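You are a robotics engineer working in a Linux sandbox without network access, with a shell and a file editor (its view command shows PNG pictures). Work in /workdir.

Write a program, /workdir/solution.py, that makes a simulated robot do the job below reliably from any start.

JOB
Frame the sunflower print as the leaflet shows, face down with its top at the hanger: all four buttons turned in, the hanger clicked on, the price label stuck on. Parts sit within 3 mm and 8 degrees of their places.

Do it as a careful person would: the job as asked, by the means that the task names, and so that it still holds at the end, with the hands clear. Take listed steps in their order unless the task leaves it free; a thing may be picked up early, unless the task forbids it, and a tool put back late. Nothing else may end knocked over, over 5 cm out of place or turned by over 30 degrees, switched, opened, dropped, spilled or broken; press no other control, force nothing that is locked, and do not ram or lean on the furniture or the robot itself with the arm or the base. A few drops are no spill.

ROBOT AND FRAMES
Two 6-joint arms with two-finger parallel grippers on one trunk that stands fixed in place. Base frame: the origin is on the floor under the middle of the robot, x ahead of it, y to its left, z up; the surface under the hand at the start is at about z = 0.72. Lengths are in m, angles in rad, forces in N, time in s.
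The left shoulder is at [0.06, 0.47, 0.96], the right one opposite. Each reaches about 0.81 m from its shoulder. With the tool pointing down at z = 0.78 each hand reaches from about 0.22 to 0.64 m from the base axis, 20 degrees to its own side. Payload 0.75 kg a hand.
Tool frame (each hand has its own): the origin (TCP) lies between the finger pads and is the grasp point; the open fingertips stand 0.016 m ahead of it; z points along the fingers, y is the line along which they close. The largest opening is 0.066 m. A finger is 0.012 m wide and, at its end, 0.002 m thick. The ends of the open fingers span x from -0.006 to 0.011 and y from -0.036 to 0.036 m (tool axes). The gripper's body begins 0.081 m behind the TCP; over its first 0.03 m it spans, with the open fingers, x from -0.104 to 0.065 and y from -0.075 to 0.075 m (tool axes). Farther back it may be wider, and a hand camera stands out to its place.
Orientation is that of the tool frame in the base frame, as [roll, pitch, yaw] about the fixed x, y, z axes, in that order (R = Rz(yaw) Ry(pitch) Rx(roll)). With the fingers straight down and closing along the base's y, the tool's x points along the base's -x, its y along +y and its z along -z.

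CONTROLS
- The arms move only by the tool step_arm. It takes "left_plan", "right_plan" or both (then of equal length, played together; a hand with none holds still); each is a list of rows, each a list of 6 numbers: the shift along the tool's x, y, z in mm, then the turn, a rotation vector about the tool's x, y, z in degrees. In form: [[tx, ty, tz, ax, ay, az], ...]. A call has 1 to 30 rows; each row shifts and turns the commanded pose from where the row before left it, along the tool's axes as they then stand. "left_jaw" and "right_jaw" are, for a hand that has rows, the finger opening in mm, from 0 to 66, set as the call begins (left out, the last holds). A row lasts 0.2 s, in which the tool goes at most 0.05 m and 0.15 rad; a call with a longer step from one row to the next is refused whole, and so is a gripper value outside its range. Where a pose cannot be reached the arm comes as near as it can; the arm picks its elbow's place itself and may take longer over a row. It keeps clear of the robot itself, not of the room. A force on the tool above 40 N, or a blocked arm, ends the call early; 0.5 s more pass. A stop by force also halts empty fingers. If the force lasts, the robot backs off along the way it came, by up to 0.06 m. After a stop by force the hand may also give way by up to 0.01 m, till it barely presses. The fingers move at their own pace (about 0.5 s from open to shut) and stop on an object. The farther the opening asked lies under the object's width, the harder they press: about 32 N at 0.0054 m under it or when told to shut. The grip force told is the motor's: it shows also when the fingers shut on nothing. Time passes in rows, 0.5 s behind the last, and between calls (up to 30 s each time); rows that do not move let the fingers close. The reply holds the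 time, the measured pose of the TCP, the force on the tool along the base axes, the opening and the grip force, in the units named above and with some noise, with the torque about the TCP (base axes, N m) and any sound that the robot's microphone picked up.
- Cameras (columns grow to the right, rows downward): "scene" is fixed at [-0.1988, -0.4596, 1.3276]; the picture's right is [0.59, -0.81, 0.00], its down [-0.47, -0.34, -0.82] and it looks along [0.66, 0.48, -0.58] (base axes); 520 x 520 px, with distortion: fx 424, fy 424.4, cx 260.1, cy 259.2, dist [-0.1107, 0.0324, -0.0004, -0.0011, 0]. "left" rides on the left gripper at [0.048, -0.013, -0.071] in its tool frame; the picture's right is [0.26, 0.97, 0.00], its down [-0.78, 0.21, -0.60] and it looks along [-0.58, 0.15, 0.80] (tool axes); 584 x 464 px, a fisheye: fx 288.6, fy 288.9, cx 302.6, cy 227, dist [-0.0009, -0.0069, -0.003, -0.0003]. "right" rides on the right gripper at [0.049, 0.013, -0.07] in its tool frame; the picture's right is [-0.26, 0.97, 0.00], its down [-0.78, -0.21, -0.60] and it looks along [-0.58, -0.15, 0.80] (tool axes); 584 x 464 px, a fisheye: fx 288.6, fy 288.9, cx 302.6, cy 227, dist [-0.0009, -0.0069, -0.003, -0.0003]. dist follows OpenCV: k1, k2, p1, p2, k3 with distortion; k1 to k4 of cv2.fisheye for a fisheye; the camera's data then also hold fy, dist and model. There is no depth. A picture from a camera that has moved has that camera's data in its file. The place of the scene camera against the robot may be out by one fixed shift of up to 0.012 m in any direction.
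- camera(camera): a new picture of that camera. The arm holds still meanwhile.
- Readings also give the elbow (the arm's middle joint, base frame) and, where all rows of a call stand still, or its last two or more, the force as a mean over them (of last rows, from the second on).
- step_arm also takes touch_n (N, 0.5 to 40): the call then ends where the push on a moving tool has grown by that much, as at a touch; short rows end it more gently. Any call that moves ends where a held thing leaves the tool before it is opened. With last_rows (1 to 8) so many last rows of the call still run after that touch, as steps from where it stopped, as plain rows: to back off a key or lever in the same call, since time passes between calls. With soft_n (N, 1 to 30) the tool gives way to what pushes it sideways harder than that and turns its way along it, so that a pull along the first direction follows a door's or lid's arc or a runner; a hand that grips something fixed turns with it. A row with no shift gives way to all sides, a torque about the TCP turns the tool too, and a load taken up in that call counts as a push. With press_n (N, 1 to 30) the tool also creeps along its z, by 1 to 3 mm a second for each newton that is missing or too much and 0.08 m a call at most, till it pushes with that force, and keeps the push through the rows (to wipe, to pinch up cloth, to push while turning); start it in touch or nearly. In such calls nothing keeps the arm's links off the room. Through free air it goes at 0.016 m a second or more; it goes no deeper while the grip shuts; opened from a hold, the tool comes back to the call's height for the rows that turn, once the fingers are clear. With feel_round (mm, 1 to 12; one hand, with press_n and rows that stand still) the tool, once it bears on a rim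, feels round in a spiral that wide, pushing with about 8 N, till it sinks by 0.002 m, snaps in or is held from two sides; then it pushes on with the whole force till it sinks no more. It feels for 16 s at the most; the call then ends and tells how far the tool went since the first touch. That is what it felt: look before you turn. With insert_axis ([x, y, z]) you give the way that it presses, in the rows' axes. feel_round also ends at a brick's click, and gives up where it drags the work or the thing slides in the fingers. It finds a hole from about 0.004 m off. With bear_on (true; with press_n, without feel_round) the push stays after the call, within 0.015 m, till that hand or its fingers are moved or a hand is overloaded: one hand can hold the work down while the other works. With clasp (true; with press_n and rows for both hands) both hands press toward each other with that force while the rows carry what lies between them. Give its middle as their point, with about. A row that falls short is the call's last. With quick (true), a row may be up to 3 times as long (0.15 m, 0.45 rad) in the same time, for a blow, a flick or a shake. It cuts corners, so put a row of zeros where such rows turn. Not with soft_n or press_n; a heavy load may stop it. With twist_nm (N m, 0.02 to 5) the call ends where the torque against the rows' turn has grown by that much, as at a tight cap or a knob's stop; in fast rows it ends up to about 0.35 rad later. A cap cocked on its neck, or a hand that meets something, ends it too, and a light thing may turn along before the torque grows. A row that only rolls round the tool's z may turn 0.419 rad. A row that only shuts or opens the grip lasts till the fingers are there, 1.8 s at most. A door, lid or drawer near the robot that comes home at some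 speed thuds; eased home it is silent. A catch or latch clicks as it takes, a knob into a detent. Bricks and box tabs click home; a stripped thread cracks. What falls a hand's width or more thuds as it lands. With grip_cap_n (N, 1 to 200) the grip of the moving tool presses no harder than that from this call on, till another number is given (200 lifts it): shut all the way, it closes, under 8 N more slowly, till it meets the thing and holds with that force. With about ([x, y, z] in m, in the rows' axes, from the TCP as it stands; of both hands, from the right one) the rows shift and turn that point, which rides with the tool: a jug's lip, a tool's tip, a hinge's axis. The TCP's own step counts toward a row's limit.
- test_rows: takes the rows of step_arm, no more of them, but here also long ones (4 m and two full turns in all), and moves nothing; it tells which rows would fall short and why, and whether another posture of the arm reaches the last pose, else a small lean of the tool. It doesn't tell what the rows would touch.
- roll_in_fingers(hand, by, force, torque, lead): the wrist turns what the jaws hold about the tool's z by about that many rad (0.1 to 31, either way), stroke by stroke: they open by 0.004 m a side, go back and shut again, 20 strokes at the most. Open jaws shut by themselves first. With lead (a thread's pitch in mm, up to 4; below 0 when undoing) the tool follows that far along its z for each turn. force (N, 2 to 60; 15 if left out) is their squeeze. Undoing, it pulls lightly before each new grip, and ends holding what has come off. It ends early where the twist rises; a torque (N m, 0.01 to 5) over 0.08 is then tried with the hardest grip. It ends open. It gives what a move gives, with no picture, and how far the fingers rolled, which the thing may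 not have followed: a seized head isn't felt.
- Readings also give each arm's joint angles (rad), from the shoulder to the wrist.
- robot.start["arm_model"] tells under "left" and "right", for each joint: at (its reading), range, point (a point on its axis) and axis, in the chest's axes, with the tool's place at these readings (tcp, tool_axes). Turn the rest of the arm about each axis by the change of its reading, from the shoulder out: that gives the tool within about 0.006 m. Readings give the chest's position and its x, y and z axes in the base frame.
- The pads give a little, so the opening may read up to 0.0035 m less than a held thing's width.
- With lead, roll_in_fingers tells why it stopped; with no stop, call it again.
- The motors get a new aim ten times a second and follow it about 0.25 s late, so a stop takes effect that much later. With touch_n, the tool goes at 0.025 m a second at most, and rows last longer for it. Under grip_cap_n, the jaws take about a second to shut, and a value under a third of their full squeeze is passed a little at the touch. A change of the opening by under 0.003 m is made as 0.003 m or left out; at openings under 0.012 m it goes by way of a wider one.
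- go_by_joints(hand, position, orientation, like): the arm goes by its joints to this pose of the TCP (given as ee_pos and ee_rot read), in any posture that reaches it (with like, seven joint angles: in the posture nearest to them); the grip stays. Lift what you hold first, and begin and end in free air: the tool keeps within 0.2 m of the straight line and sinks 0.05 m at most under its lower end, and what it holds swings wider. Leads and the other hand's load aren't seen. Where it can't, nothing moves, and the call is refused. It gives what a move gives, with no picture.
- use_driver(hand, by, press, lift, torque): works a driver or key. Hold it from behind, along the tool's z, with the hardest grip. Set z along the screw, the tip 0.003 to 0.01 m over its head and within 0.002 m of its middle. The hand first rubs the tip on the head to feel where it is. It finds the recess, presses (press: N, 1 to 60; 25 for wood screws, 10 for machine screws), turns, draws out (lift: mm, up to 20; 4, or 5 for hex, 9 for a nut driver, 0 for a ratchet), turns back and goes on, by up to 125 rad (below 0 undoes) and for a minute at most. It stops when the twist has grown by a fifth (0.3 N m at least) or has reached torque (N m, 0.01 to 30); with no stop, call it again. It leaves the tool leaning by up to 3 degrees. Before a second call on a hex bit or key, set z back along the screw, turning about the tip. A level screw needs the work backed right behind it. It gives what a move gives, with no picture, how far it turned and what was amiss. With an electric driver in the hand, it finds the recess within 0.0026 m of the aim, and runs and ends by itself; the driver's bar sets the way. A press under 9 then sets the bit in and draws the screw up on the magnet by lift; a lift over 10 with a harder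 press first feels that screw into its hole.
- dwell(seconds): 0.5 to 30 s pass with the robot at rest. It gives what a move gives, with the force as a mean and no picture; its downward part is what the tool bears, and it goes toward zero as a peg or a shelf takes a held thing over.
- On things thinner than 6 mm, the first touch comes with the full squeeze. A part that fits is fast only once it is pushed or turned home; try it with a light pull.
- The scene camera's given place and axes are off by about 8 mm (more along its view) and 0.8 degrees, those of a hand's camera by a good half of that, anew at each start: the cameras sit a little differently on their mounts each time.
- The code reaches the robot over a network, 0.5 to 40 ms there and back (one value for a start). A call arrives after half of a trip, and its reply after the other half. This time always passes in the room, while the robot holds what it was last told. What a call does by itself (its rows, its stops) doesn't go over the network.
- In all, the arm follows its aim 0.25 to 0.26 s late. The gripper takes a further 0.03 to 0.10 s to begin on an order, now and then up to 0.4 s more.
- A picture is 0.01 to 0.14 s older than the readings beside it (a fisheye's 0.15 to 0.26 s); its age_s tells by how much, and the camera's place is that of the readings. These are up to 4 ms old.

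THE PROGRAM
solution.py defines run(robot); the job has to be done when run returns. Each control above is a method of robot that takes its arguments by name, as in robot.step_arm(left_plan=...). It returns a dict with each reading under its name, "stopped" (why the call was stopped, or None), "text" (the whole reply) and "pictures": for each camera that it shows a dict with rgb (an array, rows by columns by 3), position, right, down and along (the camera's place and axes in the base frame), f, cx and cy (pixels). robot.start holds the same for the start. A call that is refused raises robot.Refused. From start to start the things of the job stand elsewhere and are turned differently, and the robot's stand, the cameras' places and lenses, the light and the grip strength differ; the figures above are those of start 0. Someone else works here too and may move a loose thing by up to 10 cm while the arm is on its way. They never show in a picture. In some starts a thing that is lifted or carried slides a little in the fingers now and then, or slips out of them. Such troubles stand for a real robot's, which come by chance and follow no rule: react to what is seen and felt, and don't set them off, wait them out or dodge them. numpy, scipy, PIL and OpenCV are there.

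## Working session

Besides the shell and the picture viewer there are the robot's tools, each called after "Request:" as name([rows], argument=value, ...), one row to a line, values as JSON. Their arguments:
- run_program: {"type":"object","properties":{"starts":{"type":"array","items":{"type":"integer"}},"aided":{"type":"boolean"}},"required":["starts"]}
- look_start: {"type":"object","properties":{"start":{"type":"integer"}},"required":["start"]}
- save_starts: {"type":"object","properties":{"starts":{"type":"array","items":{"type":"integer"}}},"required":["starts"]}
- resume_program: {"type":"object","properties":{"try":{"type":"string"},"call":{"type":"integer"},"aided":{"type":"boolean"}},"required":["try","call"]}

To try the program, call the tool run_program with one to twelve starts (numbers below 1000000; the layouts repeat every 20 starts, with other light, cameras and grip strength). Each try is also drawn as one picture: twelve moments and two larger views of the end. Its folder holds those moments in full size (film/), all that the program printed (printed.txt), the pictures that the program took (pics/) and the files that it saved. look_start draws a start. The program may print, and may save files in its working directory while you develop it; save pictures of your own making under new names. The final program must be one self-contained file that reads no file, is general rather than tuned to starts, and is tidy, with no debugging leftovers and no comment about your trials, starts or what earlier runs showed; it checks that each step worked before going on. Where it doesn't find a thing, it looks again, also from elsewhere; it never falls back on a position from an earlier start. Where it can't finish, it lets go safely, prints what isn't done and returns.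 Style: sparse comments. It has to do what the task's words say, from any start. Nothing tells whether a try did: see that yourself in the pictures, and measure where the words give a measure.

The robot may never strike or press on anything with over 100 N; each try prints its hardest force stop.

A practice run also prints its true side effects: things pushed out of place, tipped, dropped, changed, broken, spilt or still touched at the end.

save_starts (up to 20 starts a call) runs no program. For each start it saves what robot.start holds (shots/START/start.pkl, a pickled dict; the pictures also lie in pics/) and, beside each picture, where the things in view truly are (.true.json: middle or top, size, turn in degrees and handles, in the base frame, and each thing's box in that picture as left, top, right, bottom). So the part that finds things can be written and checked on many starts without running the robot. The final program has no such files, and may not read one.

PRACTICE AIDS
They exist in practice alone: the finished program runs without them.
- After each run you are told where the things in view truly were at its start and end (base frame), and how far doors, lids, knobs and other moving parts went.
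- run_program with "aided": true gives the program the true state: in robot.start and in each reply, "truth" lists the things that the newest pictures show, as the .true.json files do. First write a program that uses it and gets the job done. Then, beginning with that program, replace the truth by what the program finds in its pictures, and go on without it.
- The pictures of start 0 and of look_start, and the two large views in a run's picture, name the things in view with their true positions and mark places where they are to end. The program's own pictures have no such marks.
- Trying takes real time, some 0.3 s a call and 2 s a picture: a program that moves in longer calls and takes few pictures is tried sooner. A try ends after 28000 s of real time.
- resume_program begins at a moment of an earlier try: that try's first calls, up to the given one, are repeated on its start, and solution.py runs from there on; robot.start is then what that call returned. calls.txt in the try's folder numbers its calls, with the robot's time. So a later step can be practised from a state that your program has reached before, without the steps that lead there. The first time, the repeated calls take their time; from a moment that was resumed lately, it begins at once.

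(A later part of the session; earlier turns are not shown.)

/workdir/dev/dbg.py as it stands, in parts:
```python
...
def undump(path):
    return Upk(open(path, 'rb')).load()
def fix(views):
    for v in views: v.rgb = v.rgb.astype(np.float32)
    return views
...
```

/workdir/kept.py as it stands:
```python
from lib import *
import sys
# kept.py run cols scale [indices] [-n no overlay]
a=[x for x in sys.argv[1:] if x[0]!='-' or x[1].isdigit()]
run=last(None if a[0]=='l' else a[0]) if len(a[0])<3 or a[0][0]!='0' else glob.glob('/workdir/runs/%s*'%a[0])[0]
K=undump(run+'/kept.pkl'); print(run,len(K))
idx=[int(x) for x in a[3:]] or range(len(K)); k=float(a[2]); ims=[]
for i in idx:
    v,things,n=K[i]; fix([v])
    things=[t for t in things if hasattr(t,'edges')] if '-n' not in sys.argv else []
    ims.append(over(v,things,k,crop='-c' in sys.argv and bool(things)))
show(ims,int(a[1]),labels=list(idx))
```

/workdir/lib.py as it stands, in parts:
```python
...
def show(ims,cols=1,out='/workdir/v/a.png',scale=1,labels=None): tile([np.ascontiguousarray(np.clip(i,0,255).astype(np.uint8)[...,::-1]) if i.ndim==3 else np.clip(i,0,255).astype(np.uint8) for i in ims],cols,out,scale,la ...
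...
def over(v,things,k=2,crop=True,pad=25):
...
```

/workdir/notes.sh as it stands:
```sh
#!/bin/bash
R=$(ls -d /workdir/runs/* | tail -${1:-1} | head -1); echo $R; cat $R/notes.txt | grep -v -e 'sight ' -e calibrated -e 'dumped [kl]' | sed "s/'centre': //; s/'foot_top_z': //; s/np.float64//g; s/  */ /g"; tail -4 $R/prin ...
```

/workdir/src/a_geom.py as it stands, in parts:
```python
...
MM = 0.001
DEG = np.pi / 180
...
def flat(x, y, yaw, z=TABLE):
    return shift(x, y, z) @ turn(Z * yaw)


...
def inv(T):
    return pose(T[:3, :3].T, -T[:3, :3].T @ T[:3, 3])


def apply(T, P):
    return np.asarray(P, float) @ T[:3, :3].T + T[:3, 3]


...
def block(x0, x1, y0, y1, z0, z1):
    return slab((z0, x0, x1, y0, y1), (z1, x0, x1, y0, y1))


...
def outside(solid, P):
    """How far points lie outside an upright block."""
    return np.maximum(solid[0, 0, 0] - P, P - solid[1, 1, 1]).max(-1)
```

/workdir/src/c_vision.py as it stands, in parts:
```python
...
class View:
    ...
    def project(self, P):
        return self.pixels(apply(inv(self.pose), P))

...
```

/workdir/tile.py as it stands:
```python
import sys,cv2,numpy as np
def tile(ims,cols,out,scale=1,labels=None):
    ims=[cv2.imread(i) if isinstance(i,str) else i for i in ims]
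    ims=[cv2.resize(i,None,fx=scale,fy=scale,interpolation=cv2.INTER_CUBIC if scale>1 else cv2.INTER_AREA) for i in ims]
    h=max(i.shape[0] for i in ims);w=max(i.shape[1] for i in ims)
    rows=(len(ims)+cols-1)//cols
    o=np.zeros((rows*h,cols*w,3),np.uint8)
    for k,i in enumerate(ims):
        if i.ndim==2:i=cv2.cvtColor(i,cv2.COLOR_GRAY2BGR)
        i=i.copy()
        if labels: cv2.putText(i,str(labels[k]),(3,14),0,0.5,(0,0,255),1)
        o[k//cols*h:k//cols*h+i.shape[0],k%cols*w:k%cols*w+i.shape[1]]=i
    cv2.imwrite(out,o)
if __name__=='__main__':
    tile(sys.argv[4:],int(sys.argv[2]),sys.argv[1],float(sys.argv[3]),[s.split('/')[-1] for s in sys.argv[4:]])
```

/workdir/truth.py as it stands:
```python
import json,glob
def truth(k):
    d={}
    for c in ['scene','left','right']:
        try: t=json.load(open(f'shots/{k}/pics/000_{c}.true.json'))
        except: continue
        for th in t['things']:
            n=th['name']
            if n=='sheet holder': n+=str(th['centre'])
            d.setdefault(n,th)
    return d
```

Request:
resume_program(try="041_start15", call=510, aided=true)

```text
start 15: the program crashed; ended at 1095 s after 50 calls; force stops 0; side effects: none; picture: runs/042_start15/film.png
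truly, at the start (base frame, m): picture frame middle [0.494, 0.07, 0.728], turned -51.0 degrees; glass pane middle [0.469, 0.365, 0.802], turned -91.0 degrees; window mat middle [0.546, -0.289, 0.802], turned -70.0 degrees; sunflower print middle [0.574, 0.339, 0.802], turned -86.0 degrees; backing board middle [0.68, -0.171, 0.802], turned -59.0 degrees; price label middle [0.326, -0.27, 0.795], turned -111.0 degrees; picture hanger middle [0.322, 0.352, 0.725], turned 114.0 degrees; label feeder middle [0.368, -0.286, 0.757], turned -111.0 degrees; top turn button middle [0.46, -0.024, 0.741], turned to 0.0 degrees (shut 0.0, open 90.0); left turn button middle [0.458, 0.119, 0.741], turned to 0.0 degrees (shut 0.0, open 90.0); hanger block middle [0.39, 0.34, 0.729], turned -90.0 degrees; sheet holder middle [0.544, -0.29, 0.731], turned -70.0 degrees; bottom turn button middle [0.549, 0.14, 0.741], turned to 0.0 degrees (shut 0.0, open 90.0); right turn button middle [0.531, 0.022, 0.741], turned to 0.0 degrees (shut 0.0, open 90.0); sheet holder middle [0.47, 0.365, 0.731], turned -91.0 degrees; sheet holder middle [0.576, 0.339, 0.731], turned -86.0 degrees
truly, at the end (base frame, m): picture frame middle [0.473, 0.006, 0.728], turned -78.0 degrees; sunflower print middle [0.473, 0.007, 0.731], turned -78.0 degrees; backing board middle [0.473, 0.006, 0.733], turned -78.0 degrees; price label middle [0.473, 0.007, 0.735], turned -79.0 degrees; picture hanger middle [0.384, -0.012, 0.738], turned 102.0 degrees; right turn button middle [0.473, -0.046, 0.741], turned to 84.4 degrees (shut 0.0, open 90.0); top turn button middle [0.408, -0.05, 0.741], turned to 88.6 degrees (shut 0.0, open 90.0); left turn button middle [0.474, 0.058, 0.741], turned to 86.3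 degrees (shut 0.0, open 90.0); bottom turn button middle [0.546, 0.032, 0.741], turned to 86.4 degrees (shut 0.0, open 90.0); sheet holder middle [0.663, -0.181, 0.731], turned -88.0 degrees; sheet holder middle [0.544, -0.29, 0.731], turned -70.0 degrees; hanger block middle [0.39, 0.34, 0.729], turned -90.0 degrees; label feeder middle [0.368, -0.286, 0.757], turned -111.0 degrees; sheet holder middle [0.468, 0.365, 0.731], turned -89.0 degrees; framing leaflet middle [0.816, 0.148, 0.853], turned -86.0 degrees; sheet holder middle [0.576, 0.339, 0.731], turned -86.0 degrees
truly, parts that move: top turn button turns from 0 (shut) to 90 (open) degrees: 0 at the start, 0 to 88.6 on the way, 88.6 at the end; left turn button turns from 0 (shut) to 90 (open) degrees: 0 at the start, 0 to 86.3 on the way, 86.3 at the end; bottom turn button turns from 0 (shut) to 90 (open) degrees: 0 at the start, 0 to 86.4 on the way, 86.4 at the end; right turn button turns from 0 (shut) to 90 (open) degrees: 0 at the start, 0 to 84.4 on the way, 84.4 at the end
Traceback (most recent call last):
  File "solution.py", line 1743, in run
    try: body(robot)
         ~~~~^^^^^^^
  File "solution.py", line 1761, in run
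    smooth_label(job, arm)
    ~~~~~~~~~~~~^^^^^^^^^^
  File "solution.py", line 1659, in smooth_label
    dab(job, arm, np.array([0, y * MM, job.frame.floor]), 0.026, [10])
    ~~~^^^^^^^^^^^^^^^^^^^^^^^^^^^^^^^^^^^^^^^^^^^^^^^^^^^^^^^^^^^^^^^
  File "solution.py", line 1647, in dab
    arm.travel(arm.joints(shift(z=0.04) @ down), jaw)
    ~~~~~~~~~~^^^^^^^^^^^^^^^^^^^^^^^^^^^^^^^^^^^^^^^
  File "solution.py", line 413, in travel
    raise Trouble('the %s arm was stopped on its way' % self.side)
<run_path>.Trouble: the right arm was stopped on its way
```

```bash
cd /workdir && ./notes.sh; rm -f v/a.png; python kept.py l 4 0.8 1 4 5 6 7 8 9 10
```

```text
/workdir/runs/042_start15
[512 1043s] [-59.4545 51.6662 207.9666]
[514 1043s] watch [0.74 0.92] [ 1.3 1.9 0.3 -37.6 -18.2 -19.2] centre [ 0.5597 15.8259 65.0883] frame [471.3 9.6 720.1] -77.996
[514 1043s] true in frame price label [ 1.2 15.1 63. ] 0.000 49 [0.755, 0.811] [0.474, 0.007, 0.728] -78.000
[522 1052s] settle 0.436
[524 1052s] watch [0.75 0.94] [ 0.4 0.7 0.1 -11.2 -11.2 2.3] centre [ 0.3427 14.5881 53.9532] frame [470.9 9.3 719.9] -77.935
[524 1052s] true in frame price label [ 1. 14.1 52. ] 0.000 47 [0.745, 0.8] [0.474, 0.007, 0.728] -78.000
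[533 1061s] settle 1.057
[535 1061s] watch [0.78 0.95] [ 0.4 0.5 -0.2 -7. -7.9 2.7] centre [-0.1009 13.2657 48.2844] frame [472.3 9.4 720.6] -77.783
[535 1061s] true in frame price label [-0.2 13.3 48. ] -1.000 46 [0.74, 0.795] [0.474, 0.007, 0.728] -78.000
[543 1068s] settle 0.269
[545 1070s] settle 0.344
[549 1074s] settle 0.374
[550 1074s] measure 0 0.573 0.873 head [-0.1731 39.004 15.1165] centre [-0.403 14.3476 43.37 ] -0.302 frame [471.8677 8.7479 720.3141]
[550 1074s] true in frame price label [-0. 14.3 42. ] -1.000 45 [0.735, 0.789] [0.474, 0.007, 0.728] -78.000
[552 1077s] measure 1 0.530 0.884 head [-0.5068 38.0515 15.1543] centre [-0.7599 0.5524 15.1388] -0.387 frame [471.7708 8.6802 720.3238]
[552 1077s] true in frame price label [-0.4 3.1 25. ] -1.000 2 [0.735, 0.754] [0.474, 0.007, 0.728] -78.000
[552 1077s] [-0.541 -0.0618 -0.3129 -0.3012 -1.2162 -4.8991]
[554 1079s] measure 1 0.523 0.873 head [ 0.0705 36.9878 15.2476] centre [-0.7982 -0.502 15.1322] -1.330 frame [471.6275 8.561 720.402 ]
[554 1079s] true in frame price label [-0.8 1.2 22. ] -1.000 0 [0.735, 0.749] [0.473, 0.006, 0.728] -78.000
[557 1083s] measure 2 0.610 1.000 head [-0.0183 37.3669 15.0067] centre [-0.5226 -0.128 15.3648] -0.765 frame [471.5689 8.5775 720.2577]
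[557 1083s] true in frame price label [-1. 0.2 15. ] -1.000 0 [0.735, 0.736] [0.473, 0.006, 0.728] -78.000
[559 1094s] SHORT out of reach, approached as far as the arm can: row 24 (row 24: joint 2 at its end (1 is at the shoulder); short by 0.004 m and 0.052 rad)
right joint
    ~~~~~~~~~~^^^^^^^^^^^^^^^^^^^^^^^^^^^^^^^^^^^^^^^
  File "solution.py", line 413, in travel
    raise Trouble('the %s arm was stopped on its way' % self.side)
<run_path>.Trouble: the right arm was stopped on its way
/workdir/runs/042_start15 10Traceback (most recent call last):
  File "/workdir/kept.py", line 9, in <module>
    v,things,n=K[i]; fix([v])
               ~^^^
IndexError: list index out of range
```

View /workdir/v/a.png

```text
The path /workdir/v/a.png does not exist. Please provide a valid path.
```

```bash
cd /workdir && cat runs/033*/notes.txt | sed "s/'centre': //; s/'foot_top_z': //; s/  */ /g" | cut -c1-200; cat runs/034*/notes.txt | sed "s/  */ /g"| cut -c1-220 | head -8; rm -f v/a.png; python - <<'E'
from lib import *
ims=[];lab=[]
for run,idx in (('033',(-4,-3,-2,-1)),('034',(0,1,2,3,4))):
    K=undump(glob.glob('/workdir/runs/%s*'%run)[0]+'/kept.pkl')
    for i in idx:
        v,th,_=K[i]; fix([v]); h=th[-1]; k=3
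        im=over(v,[h],k,crop=False); c=v.project(h.centre); r=90
        a=np.maximum((c-r)*k,0).astype(int); b=((c+r)*k).astype(int); ims.append(im[a[1]:b[1],a[0]:b[0]]); lab.append(run+' %d'%i)
show(ims,3,labels=lab)
E
```

```text
[322 732s] drag frame right 0.216
[325 744s] [-4.2 -8.3 -0.4]
[327 750s] [-0.5 -0.6 -1.3] [-1.7905 -7.0495 -0.4668 15.4393 15.0129 -0.3174] time: 748.7
left_ee_pos: [0.3042, 0.3778, 0.9893]
left_ee_rot: [-3.131, 0.024, 3.094]
left_ft_force: [1.0, -0.1, 0.4]
left_wrist_torque: [0.0, -0.03, 0.04]
left_finger_gap: 0.0659
left_grip_force: 0.1
left_joint angles: [0.358, -0.309, 0.0, 2.133, 0.003, 1.293, 0.311]
left_elbow: [0.0271, 0.482, 1.2
[331 764s] frame 0.990 [470.2478 11.8097 719.1902] -79.635
[331 764s] truth picture frame {[0.471, 0.01, 0.728], 'yaw': -80.0, 'tilt': 0, [0.72, 0.736]}
[334 777s] search hanger 0.156 [0.3275 0.3525]
[336 780s] search hanger 0.504 [0.32 0.35]
[338 784s] hanger 0.782 [np.float64(0.97), np.float64(0.58)] [0.3209 0.3533 0.7235] 114.581
[338 784s] turn hanger 0.126 [0.38 0.15] -90.000
[340 788s] hanger 0.798 [np.float64(0.9), np.float64(0.57)] [0.3202 0.3537 0.7251] 114.130
[340 788s] truth picture hanger {[0.322, 0.352, 0.725], 'yaw': 114.0, 'tilt': 90, [0.72, 0.73]}
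[341 790s] settle 0.648
[349 798s] settle 0.345
[351 800s] gap 38.800
[358 818s] hanger 0.733 [np.float64(0.92), np.float64(0.55)] [0.3771 0.1487 0.7238] -89.889
[358 818s] truth picture hanger {[0.379, 0.148, 0.725], 'yaw': -90.0, 'tilt': 90, [0.72, 0.73]}
[358 818s] hold -0.000
[361 831s] hanger 0.932 [np.float64(0.66), np.float64(0.53)] [0.3795 0.15 0.7227] -89.063
[361 831s] truth picture hanger {[0.379, 0.148, 0.725], 'yaw': -90.0, 'tilt': 90, [0.72, 0.73]}
[363 834s] settle 0.155
[369 840s] settle 0.456
[371 842s] gap 38.800
[377 867s] dumped hover
[379 867s] [0.92] to seat [-0.2 -1.1 35.4 0.1 3. 0.6] true [-1.287 -1.0001 40.8 ] 100.000 0 [0.768, 0.785] [0.471, 0.01, 0.728] -80.000 [-0.3 -1.2 -0.5]
[388 876s] settle 0.355
[390 876s] [0.88] to seat [-0.2 0.1 13.8 -5.4 6.6 2.6] true [-1.1134 -0.0153 18.8 ] 100.000 0 [0.746, 0.764] [0.471, 0.01, 0.728] -80.000 [ 2.2 -3.4 -1.7]
[399 885s] settle 0.651
[401 885s] [0.91] to seat [-0.5 -0.1 9.2 0.2 7.1 5.4] true [-1.1134 -0.0153 13.8 ] 100.000 1 [0.742, 0.759] [0.471, 0.01, 0.728] -80.000 [ 0.8 -6.2 -2.3]
[402 887s] ['stopped', 'text', 'time', 'truth', 'pictures'] time: 887.0|left_ee_pos: [0.3621, -0.0128, 0.7527]|left_ee_rot: [-3.136, -0.717, 0.131]|left_ft_forc
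[404 887s] [0.93] to seat [ 0.1 0. 2.1 1.5 -0.1 -0.8] true [-1.1134 -0.0153 7.8 ] 100.000 0 [0.735, 0.752] [0.471, 0.01, 0.728] -80.000 [ 2. -7.6 -1.8]
[405 888s] ['stopped', 'text', 'time', 'truth', 'pictures'] time: 888.5|left_ee_pos: [0.3623, -0.0136, 0.7508]|left_ee_rot: [-3.14, -0.719, 0.136]|left_ft_force
[407 888s] [0.92] to seat [ 0.4 0.1 0.4 -0.7 3.4 -1.7] true [0.0451 0.7959 5.8 ] 100.000 0 [0.733, 0.751] [0.472, 0.009, 0.728] -80.000 [ 2.7 -7.1 -1.6]
[408 890s] ['stopped', 'text', 'time', 'truth', 'pictures'] time: 890.2|left_ee_pos: [0.3627, -0.014, 0.749]|left_ee_rot: [-3.138, -0.719, 0.134]|left_ft_force:
[410 890s] [0.93] to seat [ 0.1 -0.5 -1.3 -0.8 3.4 -4. ] true [-1.1134 -0.0153 3.8 ] 100.000 0 [0.731, 0.749] [0.472, 0.009, 0.728] -80.000 [-2.5 7.4 1.6]
[411 892s] ['stopped', 'text', 'time', 'truth', 'pictures'] time: 892.1|left_ee_pos: [0.3639, -0.0156, 0.7487]|left_ee_rot: [3.138, -0.724, 0.142]|left_ft_force
[413 892s] [0.92] to seat [ 0.1 -0.6 -1.4 -4.9 6.5 -8.8] true [-0.6873 -0.8006 3.8 ] 100.000 0 [0.731, 0.748] [0.472, 0.008, 0.728] -79.000 [-0.7 1.5 2.2]
[414 894s] ['stopped', 'text', 'time', 'truth', 'pictures'] time: 894.3|left_ee_pos: [0.3654, -0.0184, 0.7484]|left_ee_rot: [3.131, -0.729, 0.155]|left_ft_force
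[416 894s] [0.92] to seat [ -0.5 -0.3 -1.7 -10.1 10.8 -11.9] true [1.1054 0.1757 3.8 ] 101.000 1 [0.731, 0.749] [0.474, 0.006, 0.728] -78.000 [-3.6 6.6 6.8]
[422 900s] truth picture hanger {[0.384, -0.012, 0.74], 'yaw': 102.0, 'tilt': 0, [0.731, 0.748]}
[422 900s] truth picture frame {[0.474, 0.006, 0.728], 'yaw': -78.0, 'tilt': 0, [0.72, 0.736]}
[422 900s] dumped kept
[422 900s] dumped lags
[379 867s] [0.92] to seat [-0.4 -0.9 35.4 -0.1 3.1 0.5] true [-1.287 -1.0001 40.8 ] 100.000 0 [0.768, 0.785] [0.471, 0.01, 0.728] -80.000 [-0.3 -1.2 -0.5]
[388 877s] settle 1.963
[390 877s] [0.93] to seat [ 1.8 0.3 4.4 -0.5 0.8 4.4] true [1.0299 0.6222 9.8 ] 100.000 0 [0.737, 0.755] [0.471, 0.01, 0.728] -80.000 [-2.3 6.5 -0.9]
[393 879s] [0.91] to seat [ 0.2 -0.1 -1.6 -0.9 0.9 2.3] true [-1.1134 -0.0153 3.8 ] 100.000 0 [0.731, 0.748] [0.471, 0.01, 0.728] -80.000 [ 2.5 -6.8 -1.1]
[395 882s] 6 ([], [-3.1, 5.8, 9.6], [-3.83, 8.74, 8.02])
[397 882s] [0.91] to seat [ -0.1 -0.3 -1.6 -12.7 15.3 -18. ] true [-0.4965 0.181 3.8 ] 100.000 1 [0.731, 0.749] [0.473, 0.008, 0.728] -79.000 [-1.5 4. -1.3]
[399 886s] 12 ([], [-6.5, 14.1, 15.3], [-6.6, 13.12, 12.65])
[401 886s] [0.76] to seat [ -3.2 -0.8 -2.8 -33.9 28.7 -27.3] true [-0.4965 0.181 3.8 ] 100.000 2 [0.731, 0.75] [0.478, 0.0, 0.728] -79.000 [-2.2 5.2 -0.1]
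```

View /workdir/v/a.png

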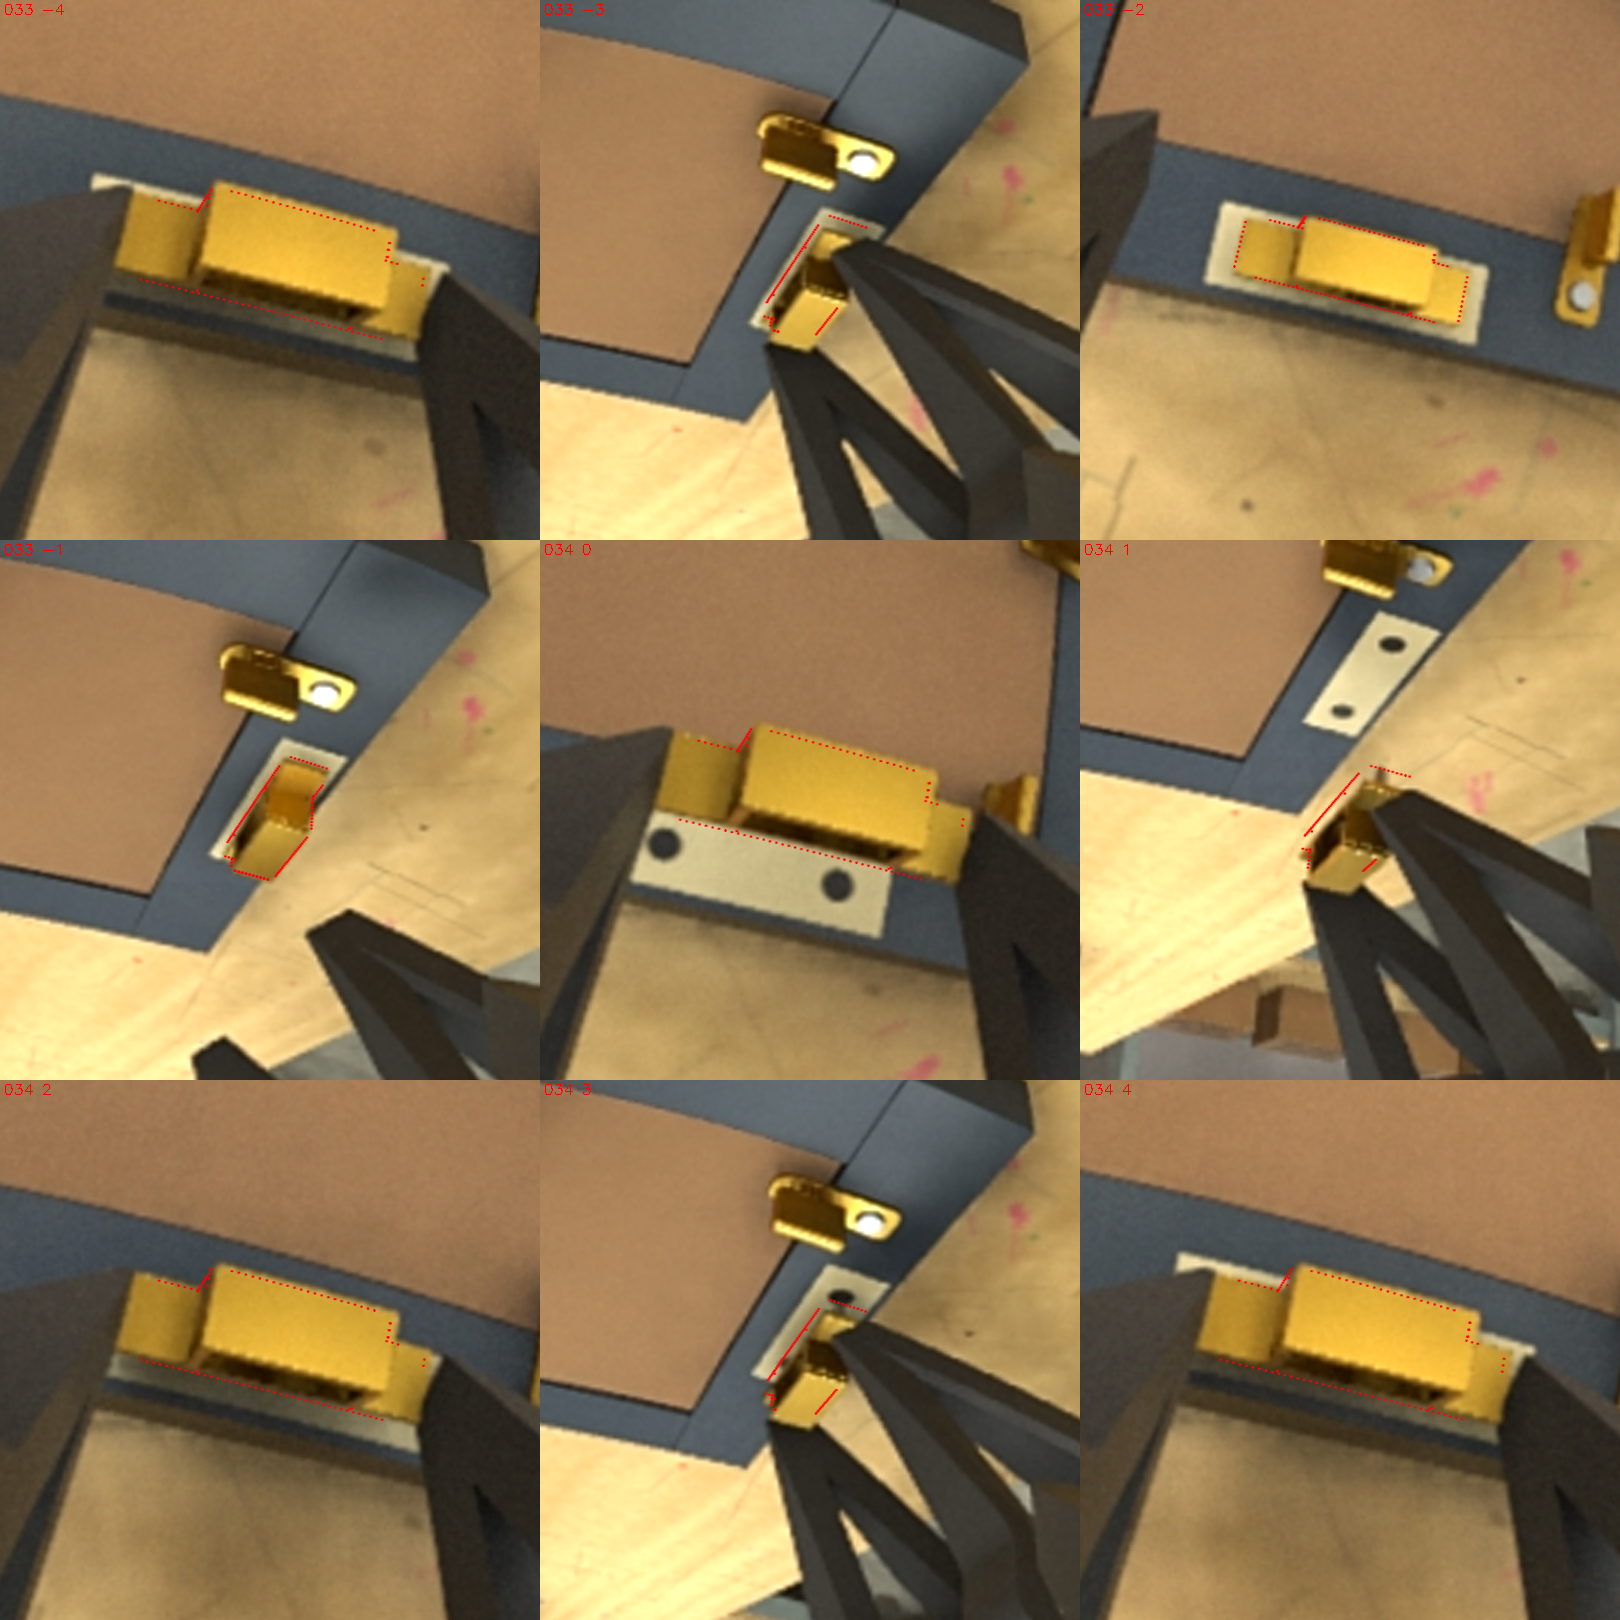

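```bash
cd /workdir && grep -h "stock " runs/*/notes.txt | awk '{n=$4; s=$6; if(n!=""){print n, $5, $6}}' | sed 's/\[.*//' | sort | uniq | awk '{a[$1]=a[$1]" "($2~/^[0-9.]+$/?$2:$3)} END{for(k in a) print k, a[k]}'; python - <<'E'
import sys; sys.path.insert(0,'/workdir')
from lib import *
from truth import truth
for k in range(20):
    t=truth(k)
    h=t.get('picture hanger'); b=t.get('hanger block'); f=t['picture frame']
    s='%2d frame %s %4d'%(k,f['centre'][:2],f['yaw'])
    if h: s+=' hanger %s %4d'%(h['centre'][:2],h['yaw'])
    if b: s+=' block %s %4d'%(b['centre'][:2],b['yaw'])
    if h and b:
        P=apply(flat(*h['centre'][:2],h['yaw']*DEG),MM*np.array([(x,y,5) for x in (-32,32) for y in (-8,8)]))
        s+=' room %.0f'%(outside(block(-35,35,-22,22,0,18),apply(inv(flat(*b['centre'][:2],b['yaw']*DEG)),P)).min()/MM)
    print(s)
E
```

```text
window  0.442 0.475 0.550 0.655 0.675 0.707
sunflower  0.391 0.393 0.458 0.603 0.630 0.649
leaflet  0.606 0.618 0.627 0.648 0.652 0.673
glass  0.284 0.423 0.427 0.494 0.504 0.685
label  0.437 0.449 0.626 0.654 0.656 0.719
backing  0.645 0.723 0.769 0.844 0.852 0.863
 0 frame [0.453, -0.057]  -94 hanger [0.364, 0.143]  173 block [0.34, 0.29]  -90 room 100
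 1 frame [0.363, -0.024]  -47 hanger [0.308, 0.223]   50 block [0.29, 0.34]  -90 room 52
 2 frame [0.43, -0.023]  -78 hanger [0.301, 0.182]   14 block [0.34, 0.29]  -90 room 57
 3 frame [0.437, 0.022] -121 hanger [0.308, 0.197] -143 block [0.34, 0.29]  -90 room 32
 4 frame [0.395, 0.07]  -77 hanger [0.306, 0.211]  -42 block [0.34, 0.29]  -90 room 30
 5 frame [0.422, 0.068]  -71 hanger [0.264, 0.163]   61 block [0.34, 0.29]  -90 room 60
 6 frame [0.445, -0.083]  -29 hanger [0.394, 0.122]  -97 block [0.29, 0.29]  -90 room 100
 7 frame [0.476, 0.002]  -82 hanger [0.311, 0.279] -180 block [0.39, 0.24]  -90 room 25
 8 frame [0.45, 0.025]  -52 hanger [0.432, 0.187]  -12 block [0.34, 0.29]  -90 room 54
 9 frame [0.379, -0.011]  -56 hanger [0.283, 0.252]  -67 block [0.34, 0.34]  -90 room 40
10 frame [0.447, -0.045]  -76 hanger [0.283, 0.167]  175 block [0.34, 0.29]  -90 room 77
11 frame [0.402, -0.059]  -96 hanger [0.381, 0.207]  115 block [0.34, 0.29]  -90 room 16
12 frame [0.444, 0.016]  -47 hanger [0.344, 0.17] -170 block [0.34, 0.34]  -90 room 122
13 frame [0.389, -0.051]  -92 hanger [0.408, 0.113] -155 block [0.34, 0.34]  -90 room 171
14 frame [0.465, 0.079] -122 hanger [0.334, 0.241]   89 block [0.39, 0.34]  -90 room 32
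15 frame [0.494, 0.07]  -51 hanger [0.322, 0.352]  114 block [0.39, 0.34]  -90 room 26
16 frame [0.399, -0.058]  -90 hanger [0.383, 0.19]   18 block [0.34, 0.29]  -90 room 49
17 frame [0.445, -0.052]  -66 hanger [0.399, 0.235]   56 block [0.34, 0.29]  -90 room 42
18 frame [0.441, -0.001]  -81 hanger [0.282, 0.314]  -15 block [0.34, 0.29]  -90 room 3
19 frame [0.454, -0.065] -101 hanger [0.375, 0.193]  -47 block [0.34, 0.29]  -90 room 33
```

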